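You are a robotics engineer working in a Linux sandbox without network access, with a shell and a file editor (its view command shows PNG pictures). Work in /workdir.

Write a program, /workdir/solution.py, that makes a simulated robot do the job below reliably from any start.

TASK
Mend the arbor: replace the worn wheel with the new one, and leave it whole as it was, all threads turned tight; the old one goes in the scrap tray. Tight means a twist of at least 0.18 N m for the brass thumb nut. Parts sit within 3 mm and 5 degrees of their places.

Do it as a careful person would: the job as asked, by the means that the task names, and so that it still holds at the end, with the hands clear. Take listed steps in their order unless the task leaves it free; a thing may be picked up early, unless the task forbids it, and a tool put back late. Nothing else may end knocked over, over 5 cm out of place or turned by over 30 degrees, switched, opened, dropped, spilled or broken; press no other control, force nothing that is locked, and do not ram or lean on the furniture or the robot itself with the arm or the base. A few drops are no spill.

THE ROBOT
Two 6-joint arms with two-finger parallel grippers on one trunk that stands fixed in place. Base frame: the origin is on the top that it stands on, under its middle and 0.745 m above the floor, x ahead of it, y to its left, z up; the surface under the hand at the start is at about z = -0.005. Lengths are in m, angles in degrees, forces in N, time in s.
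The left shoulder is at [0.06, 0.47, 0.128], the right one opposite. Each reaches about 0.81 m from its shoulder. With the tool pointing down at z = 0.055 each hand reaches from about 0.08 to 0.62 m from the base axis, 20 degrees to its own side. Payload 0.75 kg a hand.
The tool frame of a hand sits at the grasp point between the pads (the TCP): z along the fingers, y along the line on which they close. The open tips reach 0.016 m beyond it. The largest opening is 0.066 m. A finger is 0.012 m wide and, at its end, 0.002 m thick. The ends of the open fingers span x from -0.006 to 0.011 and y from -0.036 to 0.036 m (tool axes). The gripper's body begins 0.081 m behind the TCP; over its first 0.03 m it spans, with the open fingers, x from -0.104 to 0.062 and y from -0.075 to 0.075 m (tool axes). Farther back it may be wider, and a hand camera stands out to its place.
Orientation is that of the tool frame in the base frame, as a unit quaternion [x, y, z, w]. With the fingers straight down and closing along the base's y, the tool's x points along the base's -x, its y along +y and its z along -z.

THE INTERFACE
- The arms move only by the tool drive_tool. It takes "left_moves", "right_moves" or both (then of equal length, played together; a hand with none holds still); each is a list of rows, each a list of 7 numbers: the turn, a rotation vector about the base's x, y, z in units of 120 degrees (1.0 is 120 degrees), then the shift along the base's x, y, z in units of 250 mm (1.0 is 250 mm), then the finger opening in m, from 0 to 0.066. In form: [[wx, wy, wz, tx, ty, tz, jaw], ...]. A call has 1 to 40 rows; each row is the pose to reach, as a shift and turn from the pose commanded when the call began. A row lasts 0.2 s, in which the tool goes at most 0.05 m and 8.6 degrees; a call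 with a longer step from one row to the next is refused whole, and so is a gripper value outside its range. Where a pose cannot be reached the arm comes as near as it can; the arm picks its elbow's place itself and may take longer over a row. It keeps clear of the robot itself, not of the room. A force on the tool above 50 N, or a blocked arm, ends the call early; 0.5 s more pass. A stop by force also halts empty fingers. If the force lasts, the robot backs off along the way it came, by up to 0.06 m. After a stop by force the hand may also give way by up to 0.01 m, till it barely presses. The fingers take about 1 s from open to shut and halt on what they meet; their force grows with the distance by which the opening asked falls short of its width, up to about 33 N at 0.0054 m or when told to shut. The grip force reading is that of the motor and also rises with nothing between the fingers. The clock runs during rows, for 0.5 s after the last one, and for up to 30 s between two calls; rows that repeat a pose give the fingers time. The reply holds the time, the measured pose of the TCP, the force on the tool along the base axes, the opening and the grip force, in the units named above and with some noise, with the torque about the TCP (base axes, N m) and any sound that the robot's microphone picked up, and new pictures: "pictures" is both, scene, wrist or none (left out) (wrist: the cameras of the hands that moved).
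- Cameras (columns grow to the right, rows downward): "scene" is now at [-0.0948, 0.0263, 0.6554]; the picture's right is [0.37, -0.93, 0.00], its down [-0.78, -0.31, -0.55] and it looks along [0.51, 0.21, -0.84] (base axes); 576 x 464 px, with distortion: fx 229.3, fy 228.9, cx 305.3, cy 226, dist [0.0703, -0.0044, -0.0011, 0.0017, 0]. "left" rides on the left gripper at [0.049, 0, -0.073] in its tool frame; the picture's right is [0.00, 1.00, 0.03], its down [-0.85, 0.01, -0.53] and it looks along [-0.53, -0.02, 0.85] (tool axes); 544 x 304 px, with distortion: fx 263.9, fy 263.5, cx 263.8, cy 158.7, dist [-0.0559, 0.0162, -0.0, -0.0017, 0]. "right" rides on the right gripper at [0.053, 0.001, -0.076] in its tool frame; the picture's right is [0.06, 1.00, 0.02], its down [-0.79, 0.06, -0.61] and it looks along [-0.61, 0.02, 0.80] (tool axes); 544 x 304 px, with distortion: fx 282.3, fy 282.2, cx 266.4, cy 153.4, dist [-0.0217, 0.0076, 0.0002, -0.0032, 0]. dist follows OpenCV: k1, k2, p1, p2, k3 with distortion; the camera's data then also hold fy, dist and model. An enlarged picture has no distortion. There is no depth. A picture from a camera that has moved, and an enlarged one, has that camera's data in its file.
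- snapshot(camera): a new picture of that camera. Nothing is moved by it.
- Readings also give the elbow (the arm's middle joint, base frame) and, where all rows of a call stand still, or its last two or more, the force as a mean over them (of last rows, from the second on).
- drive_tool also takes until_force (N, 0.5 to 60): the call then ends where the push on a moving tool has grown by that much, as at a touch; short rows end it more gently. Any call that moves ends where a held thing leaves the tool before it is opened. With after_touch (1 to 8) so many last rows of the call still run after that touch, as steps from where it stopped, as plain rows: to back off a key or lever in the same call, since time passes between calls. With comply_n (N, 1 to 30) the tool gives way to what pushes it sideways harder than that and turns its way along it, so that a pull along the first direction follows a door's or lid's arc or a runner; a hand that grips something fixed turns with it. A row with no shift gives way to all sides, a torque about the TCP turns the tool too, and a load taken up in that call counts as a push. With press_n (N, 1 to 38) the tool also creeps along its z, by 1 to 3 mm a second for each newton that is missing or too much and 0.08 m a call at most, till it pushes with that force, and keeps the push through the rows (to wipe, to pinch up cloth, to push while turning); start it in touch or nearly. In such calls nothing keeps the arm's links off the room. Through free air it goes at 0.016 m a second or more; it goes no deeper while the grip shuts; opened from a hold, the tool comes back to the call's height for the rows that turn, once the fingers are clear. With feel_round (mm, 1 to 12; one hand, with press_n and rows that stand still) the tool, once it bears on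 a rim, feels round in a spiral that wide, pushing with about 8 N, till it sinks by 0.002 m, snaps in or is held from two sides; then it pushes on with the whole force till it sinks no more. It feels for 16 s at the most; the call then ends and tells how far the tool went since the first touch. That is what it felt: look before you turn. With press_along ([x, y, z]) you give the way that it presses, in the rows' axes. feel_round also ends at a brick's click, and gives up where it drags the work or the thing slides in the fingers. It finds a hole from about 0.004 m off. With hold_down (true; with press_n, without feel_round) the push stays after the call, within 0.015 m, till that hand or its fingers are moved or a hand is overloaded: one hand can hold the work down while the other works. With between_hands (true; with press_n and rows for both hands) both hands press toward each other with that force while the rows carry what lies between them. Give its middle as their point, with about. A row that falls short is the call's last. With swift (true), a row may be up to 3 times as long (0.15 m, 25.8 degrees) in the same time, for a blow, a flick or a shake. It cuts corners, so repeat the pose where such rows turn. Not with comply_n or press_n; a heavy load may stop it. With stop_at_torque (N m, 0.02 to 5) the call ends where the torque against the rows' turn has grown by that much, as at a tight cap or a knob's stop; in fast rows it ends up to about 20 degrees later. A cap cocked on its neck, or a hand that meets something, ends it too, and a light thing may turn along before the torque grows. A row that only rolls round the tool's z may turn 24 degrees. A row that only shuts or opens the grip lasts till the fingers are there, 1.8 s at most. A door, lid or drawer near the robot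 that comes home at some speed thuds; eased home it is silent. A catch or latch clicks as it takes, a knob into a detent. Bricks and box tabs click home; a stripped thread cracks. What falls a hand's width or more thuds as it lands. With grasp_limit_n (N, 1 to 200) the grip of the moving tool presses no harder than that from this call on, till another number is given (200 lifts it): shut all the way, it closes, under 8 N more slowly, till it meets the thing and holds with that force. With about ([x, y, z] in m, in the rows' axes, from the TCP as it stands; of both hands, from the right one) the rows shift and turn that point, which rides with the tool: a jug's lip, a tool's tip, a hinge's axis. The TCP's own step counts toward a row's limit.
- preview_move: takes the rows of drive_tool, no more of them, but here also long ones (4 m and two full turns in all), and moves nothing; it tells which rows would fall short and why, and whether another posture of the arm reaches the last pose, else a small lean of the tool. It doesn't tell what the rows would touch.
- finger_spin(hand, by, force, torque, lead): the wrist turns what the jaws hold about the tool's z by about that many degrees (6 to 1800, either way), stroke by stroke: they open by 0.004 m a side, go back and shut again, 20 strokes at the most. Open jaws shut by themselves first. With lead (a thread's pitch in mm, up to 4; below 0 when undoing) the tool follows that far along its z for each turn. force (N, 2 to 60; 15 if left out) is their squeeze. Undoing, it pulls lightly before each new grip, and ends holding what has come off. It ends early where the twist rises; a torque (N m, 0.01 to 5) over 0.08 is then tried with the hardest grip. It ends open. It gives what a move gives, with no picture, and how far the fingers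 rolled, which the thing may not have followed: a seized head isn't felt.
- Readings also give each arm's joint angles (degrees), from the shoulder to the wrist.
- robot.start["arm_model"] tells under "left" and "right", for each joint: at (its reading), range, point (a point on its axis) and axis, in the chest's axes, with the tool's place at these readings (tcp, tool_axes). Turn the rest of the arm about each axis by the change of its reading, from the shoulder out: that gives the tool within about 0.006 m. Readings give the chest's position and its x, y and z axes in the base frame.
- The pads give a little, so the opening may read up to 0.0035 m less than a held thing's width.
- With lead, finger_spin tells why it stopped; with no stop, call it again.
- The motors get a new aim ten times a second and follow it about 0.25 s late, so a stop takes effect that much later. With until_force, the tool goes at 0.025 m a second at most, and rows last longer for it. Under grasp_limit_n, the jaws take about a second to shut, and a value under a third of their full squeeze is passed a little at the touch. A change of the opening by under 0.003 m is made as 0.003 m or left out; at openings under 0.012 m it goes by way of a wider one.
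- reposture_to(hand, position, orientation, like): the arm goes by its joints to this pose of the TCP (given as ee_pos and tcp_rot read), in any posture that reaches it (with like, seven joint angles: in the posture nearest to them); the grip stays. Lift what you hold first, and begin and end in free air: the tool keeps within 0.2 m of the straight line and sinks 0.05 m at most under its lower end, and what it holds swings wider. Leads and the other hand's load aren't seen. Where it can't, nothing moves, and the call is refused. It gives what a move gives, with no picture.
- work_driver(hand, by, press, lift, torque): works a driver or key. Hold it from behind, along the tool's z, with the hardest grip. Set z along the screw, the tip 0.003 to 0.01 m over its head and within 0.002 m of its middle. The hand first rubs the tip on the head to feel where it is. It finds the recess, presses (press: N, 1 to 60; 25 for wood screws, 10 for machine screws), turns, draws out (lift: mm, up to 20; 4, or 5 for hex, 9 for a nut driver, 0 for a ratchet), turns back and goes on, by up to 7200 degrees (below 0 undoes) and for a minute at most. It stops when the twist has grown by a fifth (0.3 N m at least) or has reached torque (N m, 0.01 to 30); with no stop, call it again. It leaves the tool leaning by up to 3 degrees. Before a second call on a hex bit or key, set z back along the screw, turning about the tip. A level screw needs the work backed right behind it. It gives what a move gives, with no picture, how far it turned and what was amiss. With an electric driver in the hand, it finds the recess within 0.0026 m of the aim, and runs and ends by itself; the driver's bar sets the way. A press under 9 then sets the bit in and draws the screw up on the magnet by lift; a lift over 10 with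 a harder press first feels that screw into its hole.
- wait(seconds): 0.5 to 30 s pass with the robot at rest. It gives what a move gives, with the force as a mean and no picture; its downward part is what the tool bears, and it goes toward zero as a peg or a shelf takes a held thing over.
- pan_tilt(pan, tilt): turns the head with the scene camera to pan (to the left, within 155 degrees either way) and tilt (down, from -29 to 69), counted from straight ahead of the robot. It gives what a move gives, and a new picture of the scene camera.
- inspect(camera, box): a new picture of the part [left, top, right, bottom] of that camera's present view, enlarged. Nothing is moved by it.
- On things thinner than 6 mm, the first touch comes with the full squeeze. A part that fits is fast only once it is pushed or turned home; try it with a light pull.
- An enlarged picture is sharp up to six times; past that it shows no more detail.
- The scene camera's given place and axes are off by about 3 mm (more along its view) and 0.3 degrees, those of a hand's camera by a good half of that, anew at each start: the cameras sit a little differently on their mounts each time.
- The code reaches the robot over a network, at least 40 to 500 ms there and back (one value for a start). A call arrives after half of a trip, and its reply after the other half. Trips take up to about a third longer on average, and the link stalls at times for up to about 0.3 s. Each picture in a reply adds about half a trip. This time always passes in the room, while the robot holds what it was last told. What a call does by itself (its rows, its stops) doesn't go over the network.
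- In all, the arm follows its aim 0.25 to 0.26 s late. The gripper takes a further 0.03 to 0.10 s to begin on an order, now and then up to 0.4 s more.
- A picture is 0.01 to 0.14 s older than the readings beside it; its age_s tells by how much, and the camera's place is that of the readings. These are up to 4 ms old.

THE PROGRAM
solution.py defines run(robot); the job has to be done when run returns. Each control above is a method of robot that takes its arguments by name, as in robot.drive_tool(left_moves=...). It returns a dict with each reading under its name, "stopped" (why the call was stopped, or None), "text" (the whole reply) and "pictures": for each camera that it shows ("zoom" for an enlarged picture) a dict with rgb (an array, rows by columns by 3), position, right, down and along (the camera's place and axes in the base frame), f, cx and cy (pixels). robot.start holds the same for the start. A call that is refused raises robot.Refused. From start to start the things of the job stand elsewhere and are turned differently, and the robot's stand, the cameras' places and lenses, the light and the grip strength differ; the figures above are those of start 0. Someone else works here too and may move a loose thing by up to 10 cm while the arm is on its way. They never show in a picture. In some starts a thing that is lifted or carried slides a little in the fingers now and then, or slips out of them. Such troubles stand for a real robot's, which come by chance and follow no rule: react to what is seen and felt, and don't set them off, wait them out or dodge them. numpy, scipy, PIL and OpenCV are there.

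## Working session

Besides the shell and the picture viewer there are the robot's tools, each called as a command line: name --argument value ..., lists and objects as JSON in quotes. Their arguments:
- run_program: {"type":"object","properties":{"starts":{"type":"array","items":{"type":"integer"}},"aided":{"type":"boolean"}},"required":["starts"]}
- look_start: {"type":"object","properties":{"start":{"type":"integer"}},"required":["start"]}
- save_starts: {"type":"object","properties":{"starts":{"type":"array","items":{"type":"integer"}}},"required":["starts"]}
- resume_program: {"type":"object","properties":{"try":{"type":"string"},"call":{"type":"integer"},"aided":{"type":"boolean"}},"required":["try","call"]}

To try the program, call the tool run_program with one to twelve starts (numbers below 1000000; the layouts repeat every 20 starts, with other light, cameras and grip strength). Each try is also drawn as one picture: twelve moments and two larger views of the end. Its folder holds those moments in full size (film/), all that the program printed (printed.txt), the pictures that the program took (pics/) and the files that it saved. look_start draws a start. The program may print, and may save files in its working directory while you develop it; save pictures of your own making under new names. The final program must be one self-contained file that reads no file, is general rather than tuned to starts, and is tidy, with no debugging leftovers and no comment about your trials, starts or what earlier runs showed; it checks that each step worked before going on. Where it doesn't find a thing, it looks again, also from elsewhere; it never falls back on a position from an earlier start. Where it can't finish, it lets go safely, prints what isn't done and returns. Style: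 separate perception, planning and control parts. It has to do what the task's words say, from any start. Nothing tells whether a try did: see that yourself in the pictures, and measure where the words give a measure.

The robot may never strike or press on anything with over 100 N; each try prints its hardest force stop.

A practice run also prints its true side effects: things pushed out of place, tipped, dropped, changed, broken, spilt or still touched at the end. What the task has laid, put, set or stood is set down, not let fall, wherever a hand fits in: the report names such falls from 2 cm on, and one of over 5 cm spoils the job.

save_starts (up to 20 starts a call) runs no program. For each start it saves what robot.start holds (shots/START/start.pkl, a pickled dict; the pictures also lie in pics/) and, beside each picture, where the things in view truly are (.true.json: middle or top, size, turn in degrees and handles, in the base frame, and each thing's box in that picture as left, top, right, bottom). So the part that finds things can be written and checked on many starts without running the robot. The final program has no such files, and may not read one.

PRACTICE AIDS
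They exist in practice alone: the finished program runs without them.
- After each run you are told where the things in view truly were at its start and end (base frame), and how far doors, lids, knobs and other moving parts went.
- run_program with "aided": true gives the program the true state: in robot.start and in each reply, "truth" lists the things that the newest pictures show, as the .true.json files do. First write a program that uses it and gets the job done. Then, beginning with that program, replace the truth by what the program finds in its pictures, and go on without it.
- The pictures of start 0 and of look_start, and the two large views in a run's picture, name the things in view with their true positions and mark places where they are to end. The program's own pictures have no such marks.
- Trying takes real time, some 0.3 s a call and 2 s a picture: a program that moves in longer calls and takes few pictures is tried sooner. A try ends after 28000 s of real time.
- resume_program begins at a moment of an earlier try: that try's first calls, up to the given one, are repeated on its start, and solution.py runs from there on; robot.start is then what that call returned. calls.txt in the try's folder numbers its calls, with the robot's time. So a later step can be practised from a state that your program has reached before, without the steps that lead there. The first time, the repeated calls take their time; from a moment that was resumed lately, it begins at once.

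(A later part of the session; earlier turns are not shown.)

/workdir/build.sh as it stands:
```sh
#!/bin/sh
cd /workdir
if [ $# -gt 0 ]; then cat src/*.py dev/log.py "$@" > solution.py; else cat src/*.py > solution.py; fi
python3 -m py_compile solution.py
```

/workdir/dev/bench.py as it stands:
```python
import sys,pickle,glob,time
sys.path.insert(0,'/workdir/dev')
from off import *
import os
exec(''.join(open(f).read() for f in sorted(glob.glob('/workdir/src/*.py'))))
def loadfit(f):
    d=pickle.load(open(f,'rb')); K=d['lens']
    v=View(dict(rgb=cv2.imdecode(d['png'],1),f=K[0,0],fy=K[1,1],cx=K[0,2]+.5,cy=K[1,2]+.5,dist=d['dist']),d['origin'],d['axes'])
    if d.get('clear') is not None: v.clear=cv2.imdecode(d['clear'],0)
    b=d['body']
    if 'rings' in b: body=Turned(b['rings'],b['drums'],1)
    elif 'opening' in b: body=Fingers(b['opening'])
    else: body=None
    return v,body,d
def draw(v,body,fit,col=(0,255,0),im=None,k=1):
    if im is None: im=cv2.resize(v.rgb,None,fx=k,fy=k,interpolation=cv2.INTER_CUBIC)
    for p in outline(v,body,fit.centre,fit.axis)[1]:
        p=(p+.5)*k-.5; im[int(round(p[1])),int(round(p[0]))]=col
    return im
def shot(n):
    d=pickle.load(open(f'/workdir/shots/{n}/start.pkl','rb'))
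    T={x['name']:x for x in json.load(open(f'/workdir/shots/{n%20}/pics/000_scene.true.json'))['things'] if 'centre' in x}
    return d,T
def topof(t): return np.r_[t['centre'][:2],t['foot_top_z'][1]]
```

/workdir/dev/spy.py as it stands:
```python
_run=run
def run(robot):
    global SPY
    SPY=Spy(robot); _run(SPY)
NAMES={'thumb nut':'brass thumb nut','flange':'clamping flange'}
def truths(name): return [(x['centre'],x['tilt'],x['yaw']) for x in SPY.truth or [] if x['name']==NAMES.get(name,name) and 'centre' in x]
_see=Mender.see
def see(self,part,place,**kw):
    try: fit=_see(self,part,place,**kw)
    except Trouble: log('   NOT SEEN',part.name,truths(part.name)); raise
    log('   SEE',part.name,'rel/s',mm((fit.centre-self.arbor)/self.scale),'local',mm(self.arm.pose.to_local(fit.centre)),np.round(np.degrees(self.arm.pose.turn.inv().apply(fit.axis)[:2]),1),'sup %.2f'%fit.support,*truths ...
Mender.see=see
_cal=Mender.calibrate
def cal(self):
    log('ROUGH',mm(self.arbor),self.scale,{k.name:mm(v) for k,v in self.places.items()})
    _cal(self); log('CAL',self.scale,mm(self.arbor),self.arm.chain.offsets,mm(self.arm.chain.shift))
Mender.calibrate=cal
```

```bash
cd /workdir
mkdir -p backup && cp -r src backup/src_018; sed -n '/PRINT take off the felt/,/PRINT tighten/p' runs/018_start1/log.txt | grep -E 'PRINT|SEE' | cut -c1-190; echo; sed -n '/PRINT fit the new/,/PRINT fit the felt/p' runs/018_start1/log.txt | cut -c1-170 | sed 's/ M \[[^]]*\]//' | grep -v SEE; grep -A14 STOP runs/018_start*/log.txt | cut -c23-200 | grep -v goal
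```

```text
[144] PRINT take off the felt wheel
[148]    SEE felt wheel rel/s [ 0.4 -1.2 -0.2] local [-14.9  -0.9  38.8] [0.2 0.1] sup 0.92 ([0.244, 0.149, 0.08], 0, -85.0) ([0.244, 0.149, 0.06], 0, -85.0)
[155]    SEE felt wheel rel/s [-0.5  1.1 56.1] local [1.2 0.2 3.2] [0.5 0.4] sup 0.92 ([0.243, 0.151, 0.134], 1, -84.0)
[160]    SEE felt wheel rel/s [-209.     4.   -39.3] local [1.2 0.1 3.1] [0.3 0.2] sup 0.96 ([0.044, 0.156, 0.041], 0, 5.0)
[168]    SEE felt wheel rel/s [-207.2    4.3  -75.2] local [ 3.2 -2.9 34.9] [-0.6  0.2] sup 0.94 ([0.045, 0.157, 0.007], 0, 5.0)
[168] PRINT put the worn wheel in the scrap tray
[176]    SEE worn wheel rel/s [  0.1  -0.9 -18.6] local [-11.2  -1.4  42.2] [ 0.2 -0.1] sup 0.89 ([0.244, 0.149, 0.063], 0, -85.0) ([0.244, 0.15, 0.06], 0, -86.0)
[188]    SEE worn wheel rel/s [-0.1  0.  56.7] local [1.6 0.2 3.8] [0.3 0.5] sup 0.87 ([0.243, 0.15, 0.135], 0, -85.0) ([0.244, 0.15, 0.06], 0, -86.0)
[192]    SEE worn wheel rel/s [ 67.6 107.4 -34.6] local [1.6 0.1 3.8] [ 0.3 -0.1] sup 0.95 ([0.309, 0.253, 0.048], 1, 14.0) ([0.244, 0.15, 0.06], 0, -86.0)
[200]    SEE worn wheel rel/s [ 66.  107.6 -73.6] local [ 2.  -3.  35.9] [-0.1  0.7] sup 0.99 ([0.308, 0.253, 0.011], 0, 14.0) ([0.244, 0.15, 0.06], 0, -86.0)
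[200] PRINT fit the new wheel
[208]    SEE new wheel rel/s [-134.2  130.5  -75.8] local [-14.5  -1.9  42.2] [0.3 0.1] sup 0.99 ([0.115, 0.278, 0.007], 0, 16.0) ([0.244, 0.15, 0.06], 0, -86.0)
[218]    SEE new wheel rel/s [-135.3  131.   -55.2] local [1.7 0.1 2.9] [0.  0.3] sup 0.96 ([0.115, 0.278, 0.028], 0, 16.0) ([0.244, 0.15, 0.06], 0, -86.0)
[222]    SEE new wheel rel/s [ 1.9 -2.1 61.1] local [1.7 0.2 2.9] [0.1 0.6] sup 0.88 ([0.245, 0.148, 0.139], 0, 6.0) ([0.244, 0.15, 0.06], 0, -86.0)
[237]    SEE new wheel rel/s [  0.3  -2.2 -18.9] local [-12.2  -0.7  43.4] [-0.2 -0. ] sup 0.92 ([0.244, 0.149, 0.063], 0, 7.0) ([0.244, 0.149, 0.06], 0, -86.0)
[237] PRINT fit the felt wheel
[244]    SEE felt wheel rel/s [-207.9    4.3  -74.8] local [-14.2   1.6  39. ] [ 0.3 -0.1] sup 0.97 ([0.045, 0.157, 0.007], 0, 5.0) ([0.244, 0.149, 0.06], 0, -86.0)
[250]    SEE felt wheel rel/s [-207.3    5.4  -55.8] local [2.2 0.2 1.7] [0.4 0.4] sup 0.94 ([0.045, 0.158, 0.026], 0, 5.0) ([0.244, 0.149, 0.06], 0, -86.0)
[254]    SEE felt wheel rel/s [ 1.5 -0.2 60.6] local [2.2 0.2 1.8] [0.4 0.7] sup 0.94 ([0.245, 0.15, 0.138], 1, -85.0) ([0.244, 0.149, 0.06], 0, -86.0)
[268]    SEE felt wheel rel/s [ 0.8 -1.6 -0.3] local [-11.8  -0.3  43.4] [-0.7  0.1] sup 0.93 ([0.244, 0.149, 0.08], 0, -85.0) ([0.244, 0.149, 0.06], 0, -86.0)
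[268] PRINT fit the flange
[275]    SEE flange rel/s [-77.9 -93.1 -85.1] local [-8.9  0.9 44.5] [-0.7 -0. ] sup 0.83 ([0.169, 0.063, 0.003], 0, -115.0) ([0.244, 0.149, 0.06], 0, -86.0)
[285]    SEE flange rel/s [-79.6 -88.4 -62.5] local [2.1 0.5 7.3] [-0.3  0.2] sup 0.65 ([0.168, 0.066, 0.023], 0, -115.0) ([0.244, 0.149, 0.06], 0, -86.0)
[289]    SEE flange rel/s [-0.8 -0.2 50.6] local [ 1.7 -0.1  8.4] [-1.6  0.1] sup 0.86 ([0.243, 0.15, 0.132], 0, -84.0) ([0.244, 0.149, 0.06], 0, -86.0)
[307]    SEE flange rel/s [-0.6  0.3 11.4] local [-9.4 -0.8 41.4] [-0.5  0. ] sup 0.73 ([0.244, 0.15, 0.093], 0, -84.0) ([0.244, 0.15, 0.06], 0, -86.0)
[307] PRINT fit the thumb nut
[313]    SEE thumb nut rel/s [-113.3   23.4  -75.8] local [-11.2   1.6  40.8] [ 0.1 -0.1] sup 0.92 ([0.135, 0.175, 0.006], 0, -17.0) ([0.244, 0.15, 0.06], 0, -86.0)
[320]    SEE thumb nut rel/s [-115.2   25.5  -56.5] local [1.1 0.  4.3] [-0.5  0.1] sup 0.90 ([0.134, 0.176, 0.026], 0, -17.0) ([0.244, 0.15, 0.06], 0, -86.0)
[324]    SEE thumb nut rel/s [ 1.5 -2.4 60.5] local [1.2 0.1 4.1] [-0.7  0.1] sup 0.89 ([0.245, 0.147, 0.138], 0, -16.0) ([0.244, 0.15, 0.06], 0, -86.0)
[339]    SEE thumb nut rel/s [ 0.3 -0.2 38.4] local [-12.1   0.4  40.4] [-0.4 -0. ] sup 0.93 ([0.244, 0.149, 0.116], 0, -16.0) ([0.244, 0.149, 0.06], 0, -86.0)
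[339] PRINT tighten the thumb nut

[200] PRINT fit the new wheel
[201]   d 6 t 271.0 [301.1 256.3 158.9] F [-0.5, 0.0, -3.3] w 0.0659 0.1 J6 78.6 
[201]      goal [312.  258.2 154.1] err [-2.4  0.8 -1.2] [-0.3  0.2 -0.1]
[202]   d 17 t 275.0 [239.3 156.6 162.4] F [-2.7, 4.0, -1.5] w 0.0659 0.1 J6 -1.6 
[202]      goal [246.  155.8 154.1] err [ 2.5 -0.2  2.3] [-0.  -0.2  0. ]
[203]   d 1 t 275.8 [239.8 154.3 152.9] F [0.5, -0.7, 1.7] w 0.0659 0.0 J6 -1.6 
[203]      goal [246.  155.8 142.1] err [ 2.8 -2.5  4.8] [-0.3 -0.2  0.1]
[204] fit 32 at [249.6 149.6 111.2] off [ 1.1 -1.9 -2.9] tilt [0. 0.] sup 1.00
[205]   d 1 t 276.9 [237.2 156.2 157.1] F [1.1, 0.9, -2.3] w 0.0659 0.1 J6 -1.7 
[205]      goal [248.9 153.3 154.1] err [-2.5  1.9 -3.1] [ 0.2  0.2 -0.3]
[206]   d 7 t 278.9 [ 97.6 288.5 162.2] F [1.8, -2.6, 1.1] w 0.0659 0.0 J6 23.0 
[206]      goal [112.7 289.5 154.1] err [-2.4 -3.9  2.6] [-1.2 -0.5 -0.5]
[207]   d 6 t 280.8 [101.5 291.2  62.2] F [-1.7, -1.4, 1.9] w 0.0659 0.0 J6 22.3 
[207]      goal [112.7 289.5  55.4] err [-1.1 -0.3  1.6] [ 0.2  0.2 -0. ]
[208] fit 33 at [119.4 277.1  14.7] off [-1.  -3.2 -0.7] tilt [-0.01  0.05] sup 0.99
[209]   d 6 t 282.9 [113.6 279.2  45.7] F [-2.3, 3.9, -0.5] w 0.0659 0.0 J6 20.8 
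[209]      goal [120.7 275.6  41.2] err [ 1.9  1.9 -0.5] [ 0.2 -0.   0.2]
[210]   d 1 t 283.7 [113.3 277.8  45.5] F [-0.4, 3.7, -1.2] w 0.0659 0.1 J6 20.9 
[210]      goal [120.7 275.6  41.2] err [ 1.6  0.4 -0.7] [ 0.2 -0.   0.1]
[211]   d 1 t 284.5 [111.9 275.5  48.2] F [1.8, -3.0, -0.2] w 0.0659 0.1 J6 21.4 
[211]      goal [120.7 275.6  41.2] err [ 0.1 -2.1  2. ] [-0.9 -0.4 -0. ]
[212]   d 1 t 285.4 [110.2 276.3  46.9] F [-1.0, -1.5, 2.5] w 0.0659 0.0 J6 21.1 
[212]      goal [120.7 275.6  41.2] err [-1.5 -1.1  0.6] [-0.4  0.1 -0.1]
[213]   d 1 t 286.2 [110.5 278.   45.7] F [-0.5, -0.6, 2.3] w 0.0659 0.0 J6 20.9 
[213]      goal [120.7 275.6  41.2] err [-1.2  0.6 -0.6] [0.2 0.3 0. ]
[214]   d 6 t 288.1 [115.3 277.7  20.8] F [1.4, -1.5, 1.3] w 0.0659 0.1 J6 21.7 
[214]      goal [120.7 275.6  17.2] err [ 2.4  0.1 -1.1] [ 0.5 -0.1  0.6]
[215]   d 1 t 288.9 [113.  277.5  21.9] F [1.6, -3.6, -0.2] w 0.0659 0.0 J6 21.7 
[215]      goal [120.7 275.6  17.2] err [ 0.  -0.1  0. ] [-0.2 -0.2  0.3]
[216]   d 2 grasp_limit_n=30 t 290.7 [113.2 277.3  22.6] F [0.6, -2.8, 0.8] w 0.0533 33.3 J6 21.6 
[217]   d 5 t 292.3 [110.6 278.1  42.3] F [-0.6, 0.2, -3.8] w 0.0533 33.1 J6 20.9 
[217]      goal [120.9 275.2  37.9] err [-1.5  1.  -0.6] [ 0.1  0.3 -0.4]
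[218] fit 34 at [118.4 277.6  34.5] off [ 0.3 -0.2 -0.4] tilt [0.31 0.48] sup 0.96
[219]   d 6 t 294.4 [106.6 281.5 160. ] F [0.2, 0.4, -2.8] w 0.0533 33.4 J6 21.2 
[219]      goal [119.4 276.2 154.1] err [-0.3  2.9  0.2] [ 0.1 -0.1  0.3]
[220]   d 7 t 296.4 [239.5 151.8 160.1] F [-3.4, 4.7, -1.9] w 0.0533 32.2 J6 -0.8 
[220]      goal [249.9 149.1 154.1] err [-1.2  1.6 -0. ] [0.5 0.  0.4]
[221]   d 1 t 297.3 [242.  149.  155.3] F [-0.3, -1.1, 2.5] w 0.0533 32.8 J6 -1.7 
[221]      goal [249.9 149.1 147.9] err [ 1.2 -1.2  1.3] [ 0.2  0.  -0.3]
[222] fit 35 at [250.4 149.5 146.4] off [ 0.3 -0.2 -0.4] tilt [0.5  0.24] sup 0.88
[223]   d 4 t 299.0 [241.8 151.4 140.4] F [0.5, -1.5, 2.2] w 0.0533 33.1 J6 -1.9 
[223]      goal [249.6 149.3 137.3] err [ 1.1  1.1 -2.9] [-0.   0.  -0.3]
[224]   d 1 t 299.8 [240.  152.  140.2] F [1.0, -1.4, -2.8] w 0.0533 33.4 J6 -1.1 
[224]      goal [249.6 149.3 137.3] err [-0.7  1.8 -3.1] [0.3 0.3 0.4]
[225]   d 1 t 300.6 [240.9 151.3 142.4] F [-0.7, 0.6, -4.0] w 0.0533 32.9 J6 -1.1 
[225]      goal [249.6 149.3 137.3] err [ 0.2  1.  -0.9] [ 0.  -0.1  0.3]
[226]   d 1 t 301.5 [240.7 150.4 144.1] F [-2.3, 4.2, -2.4] w 0.0533 33.2 J6 -1.8 
[226]      goal [249.6 149.3 137.3] err [0.  0.1 0.8] [ 0.1  0.2 -0.3]
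[227]   d 5 t 303.1 [241.2 149.5 136. ] F [0.6, -0.4, 1.5] w 0.0533 32.5 J6 -1.8 
[227]      goal [249.6 149.3 129.3] err [ 0.3 -0.8  0.7] [-0.3 -0.2 -0.5]
[228]   d 14 t 306.5 [241.8 148.7  83.4] F [0.8, 0.6, 2.4] w 0.0533 33.8 J6 -1.7 
[228]      goal [249.4 149.6  77.2] err [ 0.  -2.   0.5] [ 0.  -0.1 -0.6]
[229]   d 2 t 307.6 [242.  148.7  82.7] F [2.3, -2.8, 0.4] w 0.0533 32.5 J6 -1.5 
[229]      goal [249.4 149.6  75.2] err [ 0.2 -2.   1.8] [-0.1 -0.1 -0.3]
[230]   d 2 t 308.6 [242.  148.8  78.5] F [0.2, 0.5, 1.2] w 0.0533 32.7 J6 -1.5 
[230]      goal [249.4 149.6  73.2] err [ 0.1 -1.9 -0.4] [ 0.   0.1 -0.2]
[231]   d 1 t 309.4 [242.  149.2  78.1] F [3.1, -5.2, -0.3] w 0.0533 32.2 J6 -1.4 
[231]      goal [249.4 149.6  71.2] err [ 0.  -1.5  1.2] [-0.2 -0.1 -0.1]
[232]   d 2 t 310.4 [241.9 149.1  78. ] F [-0.7, 2.8, 10.0] w 0.0533 32.7 J6 -1.4 
[232]      goal [249.4 149.6  69.2] err [-0.1 -1.6  3.1] [-0.3 -0.2 -0.1]
[233]   d 1 t 311.3 [241.9 149.2  78.1] F [-0.2, -0.2, 2.9] w 0.0533 32.8 J6 -1.4 
[234]   d 2 t 312.5 [241.9 149.2  78.1] F [-0.5, -0.4, -1.3] w 0.0659 0.0 J6 -1.4 
[235]   d 2 t 313.5 [241.4 148.7 117.7] F [-0.4, 0.1, -2.7] w 0.0659 0.1 J6 -1.8 
[235]      goal [249.4 148.2 110.3] err [ 0.4 -0.4  1.5] [-0.2 -0.  -0.3]
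[236]   d 1 t 314.4 [234.7 161.3 118.6] F [3.1, -4.1, 0.1] w 0.0659 0.1 J6 -1.9 
[236]      goal [242.5 161.8 110.3] err [ 0.8 -1.4  2.4] [-0.2 -0.1 -0.5]
[237] fit 36 at [248.9 149.4  69.4] off [ 0.3 -2.2 -0.9] tilt [-0.01  0.02] sup 0.92
[237] PRINT fit the felt wheel
t:[453]   d 20 stop_at_torque=0.12 t 629.6 [240.1 154.1 123.5] F [-0.5, 0.6, -1.4] M [-0.14, 0.01, -0.05] w 0.03 15.1 J6 143.6 STOP stopped in row 3 (left hand): the torque grew 
t-[454]   d 3 t 630.8 [240.1 154.1 123.5] F [0.7, -1.0, 0.3] M [-0.07, 0.01, 0.05] w 0.03 15.8 J6 143.6 
t-[455]   d 3 t 632.0 [239.9 154.2 123.5] F [-0.8, 1.2, 0.2] M [-0.09, 0.04, 0.11] w 0.03 15.1 J6 143.3 
t-[456]   d 3 t 633.3 [239.9 154.1 123.5] F [0.1, -1.7, 0.8] M [-0.01, 0.07, 0.07] w 0.03 15.2 J6 142.9 
t-[457]   d 3 t 634.5 [239.9 154.1 123.5] F [-0.2, 1.3, 0.5] M [-0.08, -0.01, 0.27] w 0.03 15.8 J6 142.1 
t-[458]   d 3 t 635.7 [240.1 154.2 123.5] F [-0.6, -0.8, 0.9] M [-0.06, 0.01, 0.33] w 0.03 15.7 J6 141.7 
t-[459]   d 3 t 637.0 [240.1 154.2 123.5] F [-0.3, -0.7, 0.2] M [-0.03, -0.04, 0.48] w 0.03 15.9 J6 141.5 
t-[460] fit 61 at [248.3 151.2 113. ] off [-1.   0.5 -0.7] tilt [-0.  0.] sup 0.85
t-[460]    SEE thumb nut rel/s [-0.3 -0.4 26.4] local [2.2 0.1 4.5] [0.2 0.1] sup 0.85 ([0.244, 0.15, 0.106], 0, -16.0) ([0.244, 0.15, 0.06], 0, -88.0)
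t-[461]   d 2 t 638.9 [240.1 154.8 123.6] F [0.2, 0.4, -0.8] M [-0.06, 0.0, 0.07] w 0.0429 0.0 J6 140.6 
t-[461] PRINT take the hand clear
t-[462]   d 2 t 639.9 [238.7 156.7 158.2] F [-0.9, 0.0, -3.5] M [-0.06, 0.01, 0.09] w 0.0429 0.1 J6 140.1 
t-[463]   d 1 t 640.7 [239.6 154.9 161.5] F [0.4, 0.4, -3.7] M [-0.05, -0.06, -0.07] w 0.0429 0.1 J6 140.4 

t:[418]   d 20 stop_at_torque=0.12 t 692.4 [237.4 144.9 130. ] F [-1.0, 1.1, -0.1] M [-0.09, 0.04, -0.04] w 0.0332 14.2 J6 141.1 STOP stopped in row 3 (left hand): the torque gre
t-[419]   d 3 t 693.9 [237.3 144.9 130. ] F [-1.0, 1.8, 0.2] M [-0.11, -0.16, 0.1] w 0.0332 15.0 J6 140.9 
t-[420]   d 3 t 695.4 [237.3 144.9 130. ] F [-2.2, 2.2, -0.4] M [-0.14, 0.03, 0.08] w 0.0332 14.7 J6 140.8 
t-[421]   d 3 t 696.9 [237.3 144.9 130. ] F [-1.1, 1.8, -0.2] M [-0.11, -0.13, 0.08] w 0.0332 14.5 J6 140.1 
t-[422]   d 3 t 698.3 [237.4 144.9 129.9] F [0.5, -1.2, -0.6] M [0.13, 0.13, 0.13] w 0.0332 15.0 J6 139.7 
t-[423]   d 3 t 699.8 [237.4 144.9 130. ] F [-0.7, 0.8, 0.4] M [-0.06, -0.13, 0.29] w 0.0332 15.2 J6 139.3 
t-[424]   d 3 t 701.2 [237.4 144.7 129.9] F [-0.2, -1.1, 3.5] M [0.15, 0.09, 0.26] w 0.0332 14.0 J6 138.7 
t-[425]   d 3 t 702.7 [237.4 144.6 129.9] F [-1.0, 2.3, 1.2] M [-0.1, -0.02, 0.28] w 0.0332 14.1 J6 138.3 
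t-[426]   d 3 t 704.2 [237.3 144.9 130. ] F [-1.4, 1.0, 0.2] M [-0.08, -0.19, 0.24] w 0.0332 14.5 J6 137.4 
t-[427]   d 3 t 705.6 [237.3 144.8 129.9] F [0.7, -0.6, 2.1] M [0.13, 0.1, 0.24] w 0.0332 14.2 J6 137.2 
t-[428]   d 3 t 707.1 [237.3 144.7 129.9] F [0.3, -2.4, 2.0] M [0.12, 0.06, 0.27] w 0.0332 14.9 J6 136.2 
t-[429]   d 3 t 708.6 [237.3 144.9 129.9] F [-2.0, 1.4, 0.9] M [-0.14, -0.01, 0.31] w 0.0332 14.5 J6 135.8 
t-[430]   d 3 t 710.0 [237.3 144.7 129.9] F [0.3, -1.6, 1.3] M [0.12, 0.08, 0.27] w 0.0332 14.0 J6 135.2 
t-[431] fit 60 at [239.  135.  125.5] off [ 0.2 -0.7 -0.5] tilt [-0.  0.] sup 0.92
t-[431]    SEE thumb nut rel/s [ 0.8 -0.2 26.8] local [-0.1 -0.1  4.4] [-0.4 -0.3] sup 0.92 ([0.235, 0.136, 0.116], 0, 172.0) ([0.235, 0.136, 0.066], 0, -85.0)

t:[438]   d 20 stop_at_torque=0.12 t 719.9 [237.  146.1 128.6] F [-0.3, 0.7, 0.4] M [-0.05, 0.07, -0.37] w 0.0323 14.9 J6 152.3 STOP stopped in row 3 (left hand): the torque grew
t-[439]   d 3 t 721.4 [237.  146.1 128.7] F [-0.5, 2.5, -0.3] M [-0.05, -0.13, -0.23] w 0.0323 15.1 J6 152.5 
t-[440]   d 3 t 722.9 [237.  146.1 128.7] F [0.0, 1.1, -0.6] M [-0.07, -0.12, -0.11] w 0.0323 15.0 J6 152.3 
t-[441]   d 3 t 724.3 [237.  146.1 128.7] F [0.4, 0.1, 0.4] M [-0.07, -0.15, 0.09] w 0.0323 15.2 J6 152.0 
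t-[442]   d 3 t 725.9 [236.9 146.1 128.7] F [0.0, 0.3, 0.1] M [-0.08, -0.16, 0.05] w 0.0323 15.5 J6 151.6 
t-[443]   d 3 t 727.3 [236.8 146.2 128.7] F [-1.7, 0.5, 0.4] M [-0.14, -0.1, 0.07] w 0.0323 15.2 J6 150.9 
t-[444]   d 3 t 728.8 [236.8 146.2 128.7] F [0.4, -0.2, 0.0] M [-0.14, -0.13, 0.08] w 0.0323 15.1 J6 150.1 
t-[445]   d 3 t 730.2 [236.8 146.2 128.6] F [-0.7, 0.9, -0.1] M [-0.13, 0.02, 0.07] w 0.0323 14.9 J6 150.1 
t-[446]   d 3 t 731.7 [236.8 146.2 128.7] F [-0.5, 1.2, 0.2] M [-0.13, -0.14, 0.1] w 0.0323 15.1 J6 149.4 
t-[447]   d 3 t 733.2 [236.9 146.2 128.7] F [-0.6, 2.0, 0.7] M [-0.13, -0.14, 0.08] w 0.0323 14.6 J6 148.5 
t-[448]   d 3 t 734.6 [236.9 146.3 128.7] F [-1.2, 0.9, 0.2] M [-0.07, -0.1, 0.18] w 0.0323 15.1 J6 148.2 
t-[449]   d 3 t 736.1 [237.  146.3 128.7] F [-1.0, 1.1, 0.2] M [-0.09, -0.14, 0.3] w 0.0323 14.9 J6 147.8 
t-[450]   d 3 t 737.5 [237.2 146.4 128.7] F [-1.7, 1.5, 0.2] M [-0.07, -0.18, 0.39] w 0.0323 15.0 J6 147.1 
t-[451] fit 61 at [238.8 135.5 125.8] off [-0.2  0.5  0.3] tilt [-0.  0.] sup 0.94
t-[451]    SEE thumb nut rel/s [ 0.6  0.2 27. ] local [ 1.3 -0.   2.9] [0.2 0.3] sup 0.94 ([0.235, 0.137, 0.116], 0, 163.0) ([0.235, 0.136, 0.066], 0, -85.0)

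t:[458]   d 21 stop_at_torque=0.12 t 746.9 [236.7 146.4 129.4] F [0.6, 1.3, -0.3] M [-0.08, 0.06, -0.39] w 0.033 13.8 J6 159.6 STOP stopped in row 3 (left hand): the torque grew 
t-[459]   d 3 t 748.4 [236.6 146.4 129.5] F [-0.8, 0.9, 0.0] M [-0.08, -0.14, -0.14] w 0.033 14.0 J6 159.7 
t-[460]   d 3 t 749.9 [236.6 146.4 129.5] F [-0.9, 1.5, 0.0] M [-0.08, -0.13, 0.01] w 0.033 14.1 J6 159.4 
t-[461]   d 3 t 751.4 [236.7 146.4 129.5] F [1.4, -1.0, 0.5] M [0.19, 0.01, 0.04] w 0.033 14.1 J6 158.9 
t-[462]   d 3 t 752.9 [236.6 146.4 129.5] F [-0.1, 1.4, -0.3] M [-0.1, -0.16, 0.07] w 0.033 14.5 J6 158.5 
t-[463]   d 3 t 754.4 [236.6 146.3 129.5] F [1.0, -1.0, -0.2] M [0.18, -0.02, 0.04] w 0.033 13.9 J6 157.5 
t-[464]   d 3 t 755.9 [236.5 146.4 129.5] F [-1.1, 2.5, 0.0] M [-0.06, -0.17, 0.1] w 0.033 14.3 J6 157.1 
t-[465]   d 3 t 757.3 [236.6 146.5 129.5] F [-0.8, 2.5, 0.4] M [-0.1, -0.13, 0.05] w 0.033 14.4 J6 156.5 
t-[466]   d 3 t 758.8 [236.7 146.6 129.5] F [-0.3, 1.3, 0.0] M [-0.08, -0.18, 0.08] w 0.033 14.1 J6 156.0 
t-[467]   d 3 t 760.2 [236.8 146.5 129.5] F [-1.2, -0.5, -0.6] M [0.18, -0.06, 0.08] w 0.033 13.8 J6 155.2 
t-[468]   d 3 t 761.7 [236.9 146.5 129.5] F [-0.6, 0.8, 0.0] M [-0.01, 0.03, 0.29] w 0.033 13.7 J6 155.1 
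t-[469]   d 3 t 763.2 [236.8 146.7 129.5] F [-1.3, 3.1, -0.1] M [-0.03, -0.09, 0.27] w 0.033 13.5 J6 154.3 
t-[470]   d 3 t 764.9 [236.9 146.5 129.5] F [-0.6, 0.6, -0.2] M [-0.1, 0.02, 0.17] w 0.0328 15.1 J6 153.7 
t-[471] fit 62 at [238.7 135.  125.8] off [-0.1 -0.5  0. ] tilt [0. 0.] sup 0.98
t-[471]    SEE thumb nut rel/s [ 0.5 -0.2 27. ] local [ 1.9 -0.1  3.7] [-0.2  0.2] sup 0.98 ([0.235, 0.136, 0.116], 0, 165.0) ([0.235, 0.136, 0.066], 0, -85.0)

t:[478]   d 21 stop_at_torque=0.12 t 774.4 [236.8 145.6 129. ] F [0.7, 0.4, -1.0] M [0.05, 0.12, -0.35] w 0.0323 15.0 J6 157.4 STOP stopped in row 3 (left hand): the torque grew 
t-[479]   d 3 t 775.9 [236.8 145.6 129. ] F [0.0, 1.8, -0.3] M [-0.09, -0.15, -0.27] w 0.0323 14.6 J6 157.6 
t-[480]   d 3 t 777.3 [236.8 145.6 129. ] F [-0.3, 1.1, 1.4] M [-0.05, -0.08, -0.1] w 0.0323 14.8 J6 157.5 
t-[481]   d 3 t 778.8 [236.8 145.6 129. ] F [-0.1, 0.1, -0.6] M [-0.04, -0.08, 0.03] w 0.0323 14.9 J6 157.1 
t-[482]   d 3 t 780.3 [236.8 145.6 129. ] F [0.4, -0.8, -0.9] M [-0.02, -0.06, 0.04] w 0.0323 14.3 J6 156.3 
t-[483]   d 3 t 781.8 [236.7 145.5 129. ] F [-0.5, -0.1, 0.5] M [0.03, -0.08, 0.03] w 0.0323 14.3 J6 155.8 
t-[484]   d 3 t 783.3 [236.6 145.6 129. ] F [0.1, 0.0, -0.6] M [-0.07, -0.14, 0.06] w 0.0323 14.3 J6 155.2 
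t-[485]   d 3 t 784.9 [236.7 145.6 129. ] F [0.7, 0.0, -1.1] M [-0.08, -0.1, 0.08] w 0.0323 14.8 J6 154.7 
t-[486]   d 3 t 786.3 [236.8 145.6 129. ] F [1.7, 0.1, -0.3] M [-0.06, -0.12, 0.13] w 0.0323 14.4 J6 153.9 
t-[487]   d 3 t 787.8 [236.8 145.6 129.1] F [-0.5, 2.4, 0.1] M [-0.09, -0.11, 0.1] w 0.0323 14.4 J6 153.6 
t-[488]   d 3 t 789.3 [236.9 145.7 129.1] F [-1.3, 1.7, -0.1] M [-0.02, -0.12, 0.2] w 0.0323 14.6 J6 153.0 
t-[489]   d 3 t 790.8 [236.9 145.7 129.1] F [-0.5, 0.8, -0.2] M [-0.05, -0.15, 0.33] w 0.0323 14.3 J6 152.8 
t-[490]   d 3 t 792.2 [236.9 145.7 129.1] F [-1.9, 1.2, 0.5] M [-0.08, 0.0, 0.37] w 0.0323 14.6 J6 152.5 
t-[491] fit 63 at [238.6 135.3 125.9] off [-0.1  0.2  0.1] tilt [-0.  0.] sup 0.96
t-[491]    SEE thumb nut rel/s [ 0.5  0.  27.1] local [ 0.8 -0.1  3.3] [ 0.4 -0.2] sup 0.96 ([0.235, 0.136, 0.116], 0, 166.0) ([0.235, 0.136, 0.066], 0, -85.0)

t:[497]   d 21 stop_at_torque=0.12 t 800.6 [236.8 146.2 129.1] F [0.0, 0.5, -0.6] M [0.08, 0.1, -0.35] w 0.0323 11.9 J6 157.3 STOP stopped in row 3 (left hand): the torque grew b
t-[498]   d 3 t 802.0 [236.8 146.2 129.1] F [-0.2, 2.2, 0.3] M [-0.08, -0.1, -0.21] w 0.0323 14.6 J6 157.4 
t-[499]   d 3 t 803.5 [237.  146.1 129.1] F [1.2, -1.1, 0.5] M [0.25, 0.04, 0.05] w 0.0323 15.1 J6 156.8 
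t-[500]   d 3 t 805.0 [236.9 146.2 129.1] F [-2.0, 1.7, 0.4] M [-0.09, 0.0, 0.06] w 0.0323 14.8 J6 156.8 
t-[501]   d 3 t 806.4 [236.8 146.3 129.1] F [-2.3, 2.1, 0.9] M [-0.13, -0.18, 0.05] w 0.0323 15.0 J6 155.9 
t-[502]   d 3 t 807.9 [237.  146.1 129.1] F [0.3, -1.3, 0.5] M [0.12, 0.09, 0.08] w 0.0323 15.1 J6 155.7 
t-[503]   d 3 t 809.4 [236.8 146.3 129.1] F [-1.7, 2.6, 1.3] M [-0.08, -0.15, 0.03] w 0.0323 15.2 J6 154.9 
t-[504]   d 3 t 810.8 [237.1 146.1 129.1] F [0.3, -1.4, 0.0] M [0.13, 0.16, 0.05] w 0.0323 14.8 J6 154.4 
t-[505]   d 3 t 812.3 [236.9 146.2 129.1] F [-1.1, 1.7, -0.6] M [-0.07, -0.12, 0.09] w 0.0323 14.8 J6 153.6 
t-[506]   d 3 t 813.8 [236.8 146.2 129.1] F [-1.6, 2.8, 0.3] M [-0.16, 0.01, 0.08] w 0.0323 15.1 J6 153.3 
t-[507]   d 3 t 815.3 [237.  146.2 129.1] F [0.9, -1.9, -0.1] M [0.19, 0.02, 0.27] w 0.0323 15.0 J6 152.8 
t-[508]   d 3 t 816.8 [237.  146.2 129.1] F [-0.8, 0.2, 0.3] M [-0.18, -0.01, 0.28] w 0.0323 14.8 J6 152.8 
t-[509]   d 3 t 818.2 [237.1 146.3 129.1] F [-1.8, 1.4, -0.2] M [-0.11, -0.01, 0.36] w 0.0323 14.7 J6 151.9 
t-[510] fit 64 at [238.9 135.2 125.7] off [ 0.2 -0.1 -0.2] tilt [0. 0.] sup 0.97
t-[510]    SEE thumb nut rel/s [ 0.7 -0.1 26.9] local [ 1.5 -0.1  3.5] [ 0.4 -0.1] sup 0.97 ([0.235, 0.136, 0.116], 0, 167.0) ([0.235, 0.136, 0.066], 0, -85.0)

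t:[518]   d 21 stop_at_torque=0.12 t 828.9 [236.7 145.6 132. ] F [2.2, -1.0, 0.2] M [0.07, 0.1, -0.3] w 0.0323 14.7 J6 157.3 STOP stopped in row 3 (left hand): the torque grew by
t-[519]   d 3 t 830.4 [236.7 145.6 132. ] F [0.3, 0.8, -0.9] M [-0.1, -0.08, -0.1] w 0.0323 14.3 J6 157.4 
t-[520]   d 3 t 831.8 [236.7 145.6 132. ] F [-0.4, 0.2, 0.2] M [-0.11, -0.17, 0.06] w 0.0323 15.0 J6 157.1 
t-[521]   d 3 t 833.2 [236.6 145.7 132. ] F [0.1, -0.1, 0.5] M [-0.09, -0.16, 0.02] w 0.0323 14.5 J6 156.7 
t-[522]   d 3 t 834.7 [236.6 145.7 132. ] F [-0.1, -0.2, -0.7] M [-0.11, -0.12, 0.05] w 0.0323 14.5 J6 156.3 
t-[523]   d 3 t 836.1 [236.6 145.8 132. ] F [-0.1, 1.2, -0.5] M [-0.13, -0.14, 0.06] w 0.0323 14.8 J6 155.3 
t-[524]   d 3 t 837.6 [236.7 145.9 132. ] F [-1.1, -0.2, 0.0] M [-0.13, 0.05, 0.08] w 0.0323 14.7 J6 155.2 
t-[525]   d 3 t 839.1 [236.7 145.8 132. ] F [-1.3, -0.1, -0.1] M [-0.16, -0.09, 0.11] w 0.0323 14.1 J6 154.3 
t-[526]   d 3 t 840.6 [236.7 145.6 131.8] F [-0.2, -0.9, 0.0] M [-0.11, 0.05, 0.15] w 0.0323 15.0 J6 153.8 
t-[527]   d 3 t 842.0 [236.6 145.6 131.8] F [-1.1, 1.4, 0.6] M [-0.15, -0.02, 0.1] w 0.0323 14.7 J6 153.5 
t-[528]   d 3 t 843.4 [236.6 145.6 131.8] F [-0.1, 1.4, -0.3] M [-0.11, -0.17, 0.22] w 0.0323 14.3 J6 153.0 
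t-[529]   d 3 t 844.9 [236.6 145.6 131.8] F [-1.4, 0.9, 0.6] M [-0.14, 0.04, 0.26] w 0.0323 13.7 J6 153.0 
t-[530]   d 3 t 846.3 [236.7 145.7 131.8] F [-1.6, 0.9, 0.6] M [-0.12, 0.03, 0.37] w 0.0323 14.6 J6 152.2 
t-[531] fit 65 at [238.4 135.2 125.7] off [-0.5  0.1 -0. ] tilt [-0.  0.] sup 0.93
t-[531]    SEE thumb nut rel/s [ 0.2 -0.  26.9] local [ 0.8 -0.1  6.2] [ 0.  -0.3] sup 0.93 ([0.235, 0.136, 0.116], 0, 167.0) ([0.235, 0.136, 0.066], 0, -85.0)

t:[540]   d 21 stop_at_torque=0.12 t 858.0 [236.7 146.4 129.5] F [0.3, 1.0, -0.3] M [0.05, 0.01, -0.35] w 0.0323 15.2 J6 156.7 STOP stopped in row 3 (left hand): the torque grew 
t-[541]   d 3 t 859.4 [236.7 146.4 129.5] F [-0.1, 1.9, -0.8] M [-0.09, -0.13, -0.26] w 0.0323 15.0 J6 156.9 
t-[542]   d 3 t 860.9 [236.7 146.4 129.5] F [-0.1, 1.7, -0.7] M [-0.07, -0.1, -0.1] w 0.0323 14.4 J6 156.8 
t-[543]   d 3 t 862.3 [236.6 146.4 129.5] F [-1.2, 2.4, -0.7] M [-0.08, -0.12, 0.07] w 0.0323 15.3 J6 156.1 
t-[544]   d 3 t 863.7 [236.6 146.4 129.5] F [-1.4, 1.4, -0.1] M [-0.08, -0.13, 0.08] w 0.0323 14.6 J6 155.7 
t-[545]   d 3 t 865.2 [236.5 146.4 129.5] F [-0.4, 1.1, 1.0] M [-0.01, -0.07, 0.01] w 0.0323 14.8 J6 154.9 
t-[546]   d 3 t 866.7 [236.5 146.4 129.5] F [-2.0, 1.9, -0.1] M [-0.03, -0.07, 0.09] w 0.0323 15.1 J6 154.5 
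t-[547]   d 3 t 868.1 [236.8 146.4 129.5] F [0.2, -0.7, 0.2] M [0.2, -0.03, 0.06] w 0.0323 14.5 J6 153.4 
t-[548]   d 3 t 869.6 [236.8 146.5 129.5] F [-1.3, 1.7, 0.5] M [-0.1, 0.04, 0.07] w 0.0323 15.6 J6 153.4 
t-[549]   d 3 t 871.1 [236.8 146.5 129.5] F [0.1, 1.7, 0.4] M [-0.01, -0.1, 0.1] w 0.0323 14.9 J6 152.7 
t-[550]   d 3 t 872.5 [236.9 146.5 129.5] F [-1.9, 0.9, -0.6] M [-0.05, 0.02, 0.2] w 0.0323 15.0 J6 152.4 
t-[551]   d 3 t 874.0 [237.  146.5 129.5] F [-1.9, 1.3, 0.6] M [-0.06, 0.05, 0.28] w 0.0323 14.5 J6 152.0 
t-[552]   d 3 t 875.4 [237.  146.5 129.5] F [-1.5, 1.8, -0.2] M [-0.09, -0.03, 0.37] w 0.0323 14.5 J6 151.7 
t-[553] fit 66 at [238.7 135.1 125.9] off [ 0.3 -0.1  0.2] tilt [-0.  0.] sup 0.93
t-[553]    SEE thumb nut rel/s [ 0.5 -0.1 27.1] local [ 1.8 -0.1  3.7] [ 0.1 -0.1] sup 0.93 ([0.235, 0.136, 0.116], 0, 167.0) ([0.235, 0.136, 0.066], 0, -85.0)

t:[559]   d 21 stop_at_torque=0.12 t 884.2 [236.9 146.  129.4] F [-0.8, -0.3, -0.3] M [0.03, 0.05, -0.19] w 0.0323 14.9 J6 157.2 STOP stopped in row 3 (left hand): the torque gre
t-[560]   d 3 t 885.6 [236.9 146.  129.4] F [-0.2, 0.9, -0.8] M [0.04, 0.07, -0.19] w 0.0323 14.2 J6 157.2 
t-[561]   d 3 t 887.1 [236.8 146.1 129.4] F [-1.3, 1.5, 0.2] M [-0.12, 0.07, 0.02] w 0.0323 15.0 J6 157.1 
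t-[562]   d 3 t 888.5 [236.7 146.1 129.4] F [-0.6, 1.8, 0.0] M [-0.12, -0.16, 0.06] w 0.0323 14.6 J6 156.2 
t-[563]   d 3 t 890.0 [236.7 146.1 129.4] F [-2.8, 2.8, 0.8] M [-0.09, -0.15, 0.01] w 0.0323 14.8 J6 155.7 
t-[564]   d 3 t 891.4 [236.8 146.2 129.4] F [-1.3, 1.1, -0.5] M [-0.1, 0.0, 0.09] w 0.0323 14.1 J6 155.7 
t-[565]   d 3 t 893.0 [236.8 146.  129.4] F [-0.6, 0.2, 0.6] M [0.16, -0.02, 0.06] w 0.0323 14.2 J6 154.6 
t-[566]   d 3 t 894.4 [236.8 146.2 129.4] F [-1.3, 1.4, 0.3] M [-0.1, 0.02, 0.12] w 0.0323 14.5 J6 154.2 
t-[567]   d 3 t 895.9 [236.8 146.2 129.4] F [-1.6, 0.8, 0.0] M [-0.1, -0.02, 0.1] w 0.0323 14.8 J6 153.7 
t-[568]   d 3 t 897.4 [237.  146.1 129.4] F [0.2, -0.9, -0.3] M [0.24, -0.01, 0.13] w 0.0323 14.8 J6 152.9 
t-[569]   d 3 t 898.8 [237.  146.1 129.4] F [-0.4, 0.0, 0.1] M [-0.06, -0.01, 0.3] w 0.0323 15.0 J6 152.7 
t-[570]   d 3 t 900.3 [237.  146.1 129.4] F [-0.2, -0.8, 0.7] M [-0.1, 0.0, 0.35] w 0.0323 14.6 J6 152.2 
t-[571]   d 3 t 901.8 [237.  146.1 129.4] F [-0.4, -0.4, 0.1] M [-0.1, 0.02, 0.38] w 0.0323 15.2 J6 151.7 
t-[572] fit 67 at [238.7 135.2 125.8] off [ 0.   0.1 -0.1] tilt [-0.  0.] sup 0.96
t-[572]    SEE thumb nut rel/s [ 0.5 -0.  27. ] local [ 1.2 -0.1  3.7] [ 0.4 -0.1] sup 0.96 ([0.235, 0.136, 0.116], 0, 166.0) ([0.235, 0.136, 0.066], 0, -85.0)

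t:[580]   d 21 stop_at_torque=0.12 t 912.1 [237.3 144.6 130.4] F [-0.1, -0.5, 1.4] M [0.05, 0.03, -0.31] w 0.0323 15.2 J6 157.7 STOP stopped in row 2 (left hand): the torque grew
t-[581]   d 3 t 913.6 [237.3 144.6 130.4] F [0.2, 1.1, -0.1] M [-0.07, -0.13, -0.09] w 0.0323 14.1 J6 157.9 
t-[582]   d 3 t 915.0 [237.3 144.5 130.4] F [-0.1, 0.6, 0.5] M [0.01, -0.07, 0.07] w 0.0323 15.3 J6 157.4 
t-[583]   d 3 t 916.5 [237.3 144.6 130.4] F [0.5, 0.8, 0.1] M [-0.01, -0.13, 0.06] w 0.0323 14.4 J6 157.0 
t-[584]   d 3 t 917.9 [237.2 144.6 130.4] F [0.3, -0.5, 0.0] M [0.03, 0.05, 0.08] w 0.0323 14.7 J6 156.7 
t-[585]   d 3 t 919.4 [237.1 144.6 130.4] F [-0.1, 0.3, -0.6] M [-0.08, -0.15, 0.06] w 0.0323 14.7 J6 155.9 
t-[586]   d 3 t 920.8 [237.1 144.6 130.4] F [-0.8, 0.2, -0.5] M [-0.11, -0.15, 0.09] w 0.0323 14.8 J6 155.0 
t-[587]   d 3 t 922.4 [237.1 144.6 130.4] F [-2.3, 2.0, -0.7] M [-0.1, 0.03, 0.08] w 0.0323 15.0 J6 155.0 
t-[588]   d 3 t 923.8 [237.1 144.6 130.4] F [-0.3, 1.4, -0.7] M [-0.11, -0.17, 0.09] w 0.0323 14.6 J6 154.3 
t-[589]   d 3 t 925.2 [237.2 144.7 130.4] F [-0.6, 1.7, -0.8] M [-0.07, -0.17, 0.15] w 0.0323 14.9 J6 153.7 
t-[590]   d 3 t 926.7 [237.3 144.7 130.4] F [-1.9, 1.8, -0.3] M [-0.1, -0.14, 0.33] w 0.0323 14.9 J6 153.3 
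t-[591]   d 3 t 928.1 [237.3 144.7 130.4] F [-2.3, 1.4, 0.7] M [-0.1, 0.0, 0.33] w 0.0323 15.2 J6 153.3 
t-[592]   d 3 t 929.6 [237.4 144.8 130.5] F [-1.3, 0.5, 0.2] M [-0.08, -0.18, 0.33] w 0.0323 14.8 J6 152.0 
t-[593] fit 68 at [239.  135.1 125.7] off [ 0.3 -0.1 -0. ] tilt [0. 0.] sup 0.96
t-[593]    SEE thumb nut rel/s [ 0.8 -0.2 27. ] local [ 0.1 -0.1  4.8] [0.4 0.1] sup 0.96 ([0.235, 0.136, 0.116], 0, 167.0) ([0.235, 0.136, 0.066], 0, -85.0)

t:[603]   d 21 stop_at_torque=0.12 t 942.6 [236.6 144.3 130. ] F [0.8, -0.1, -0.6] M [0.03, 0.11, -0.23] w 0.0323 14.5 J6 155.4 STOP stopped in row 3 (left hand): the torque grew
t-[604]   d 3 t 944.0 [236.6 144.3 130. ] F [0.3, -0.4, -0.2] M [0.05, 0.12, -0.22] w 0.0323 15.3 J6 155.4 
t-[605]   d 3 t 945.6 [236.6 144.2 130.1] F [0.1, -0.6, 0.0] M [0.2, 0.0, 0.05] w 0.0323 14.7 J6 155.0 
t-[606]   d 3 t 947.0 [236.7 144.2 130. ] F [1.2, -1.6, 0.5] M [0.23, 0.21, 0.07] w 0.0323 15.1 J6 154.9 
t-[607]   d 3 t 948.5 [236.7 144.1 130. ] F [0.6, -0.7, -0.3] M [0.16, -0.01, 0.05] w 0.0323 14.8 J6 154.0 
t-[608]   d 3 t 950.0 [236.6 144.2 130. ] F [-1.2, 1.7, 0.0] M [-0.13, 0.07, 0.07] w 0.0323 14.7 J6 153.6 
t-[609]   d 3 t 951.4 [236.6 144.1 130. ] F [0.0, 0.3, 1.1] M [0.18, -0.01, 0.04] w 0.0323 14.8 J6 152.8 
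t-[610]   d 3 t 952.8 [236.5 144.2 130. ] F [0.1, 1.5, -0.7] M [-0.16, 0.02, 0.09] w 0.0323 15.4 J6 152.5 
t-[611]   d 3 t 954.3 [236.6 144.2 130. ] F [0.9, -0.3, 0.7] M [0.15, 0.02, 0.12] w 0.0323 14.8 J6 151.6 
t-[612]   d 3 t 955.8 [236.6 144.2 130. ] F [-0.3, -1.0, 0.2] M [0.2, 0.14, 0.23] w 0.0323 15.2 J6 151.2 
t-[613]   d 3 t 957.2 [237.  144.4 130.2] F [-1.0, 0.7, -0.2] M [-0.1, 0.03, 0.29] w 0.0323 15.1 J6 150.7 
t-[614]   d 3 t 958.7 [237.  144.5 130.2] F [-1.3, 0.6, 0.6] M [-0.13, 0.01, 0.38] w 0.0323 15.4 J6 150.4 
t-[615]   d 3 t 960.1 [237.  144.5 130.2] F [-0.8, 1.0, 0.3] M [-0.14, 0.01, 0.44] w 0.0323 15.0 J6 149.9 
t-[616] fit 69 at [238.5 135.3 125.8] off [-0.5  0.2  0.1] tilt [-0.  0.] sup 0.96
t-[616]    SEE thumb nut rel/s [ 0.4  0.  27.1] local [-0.4  0.   4.4] [0.4 0.2] sup 0.96 ([0.235, 0.136, 0.116], 0, 166.0) ([0.235, 0.136, 0.066], 0, -85.0)
```

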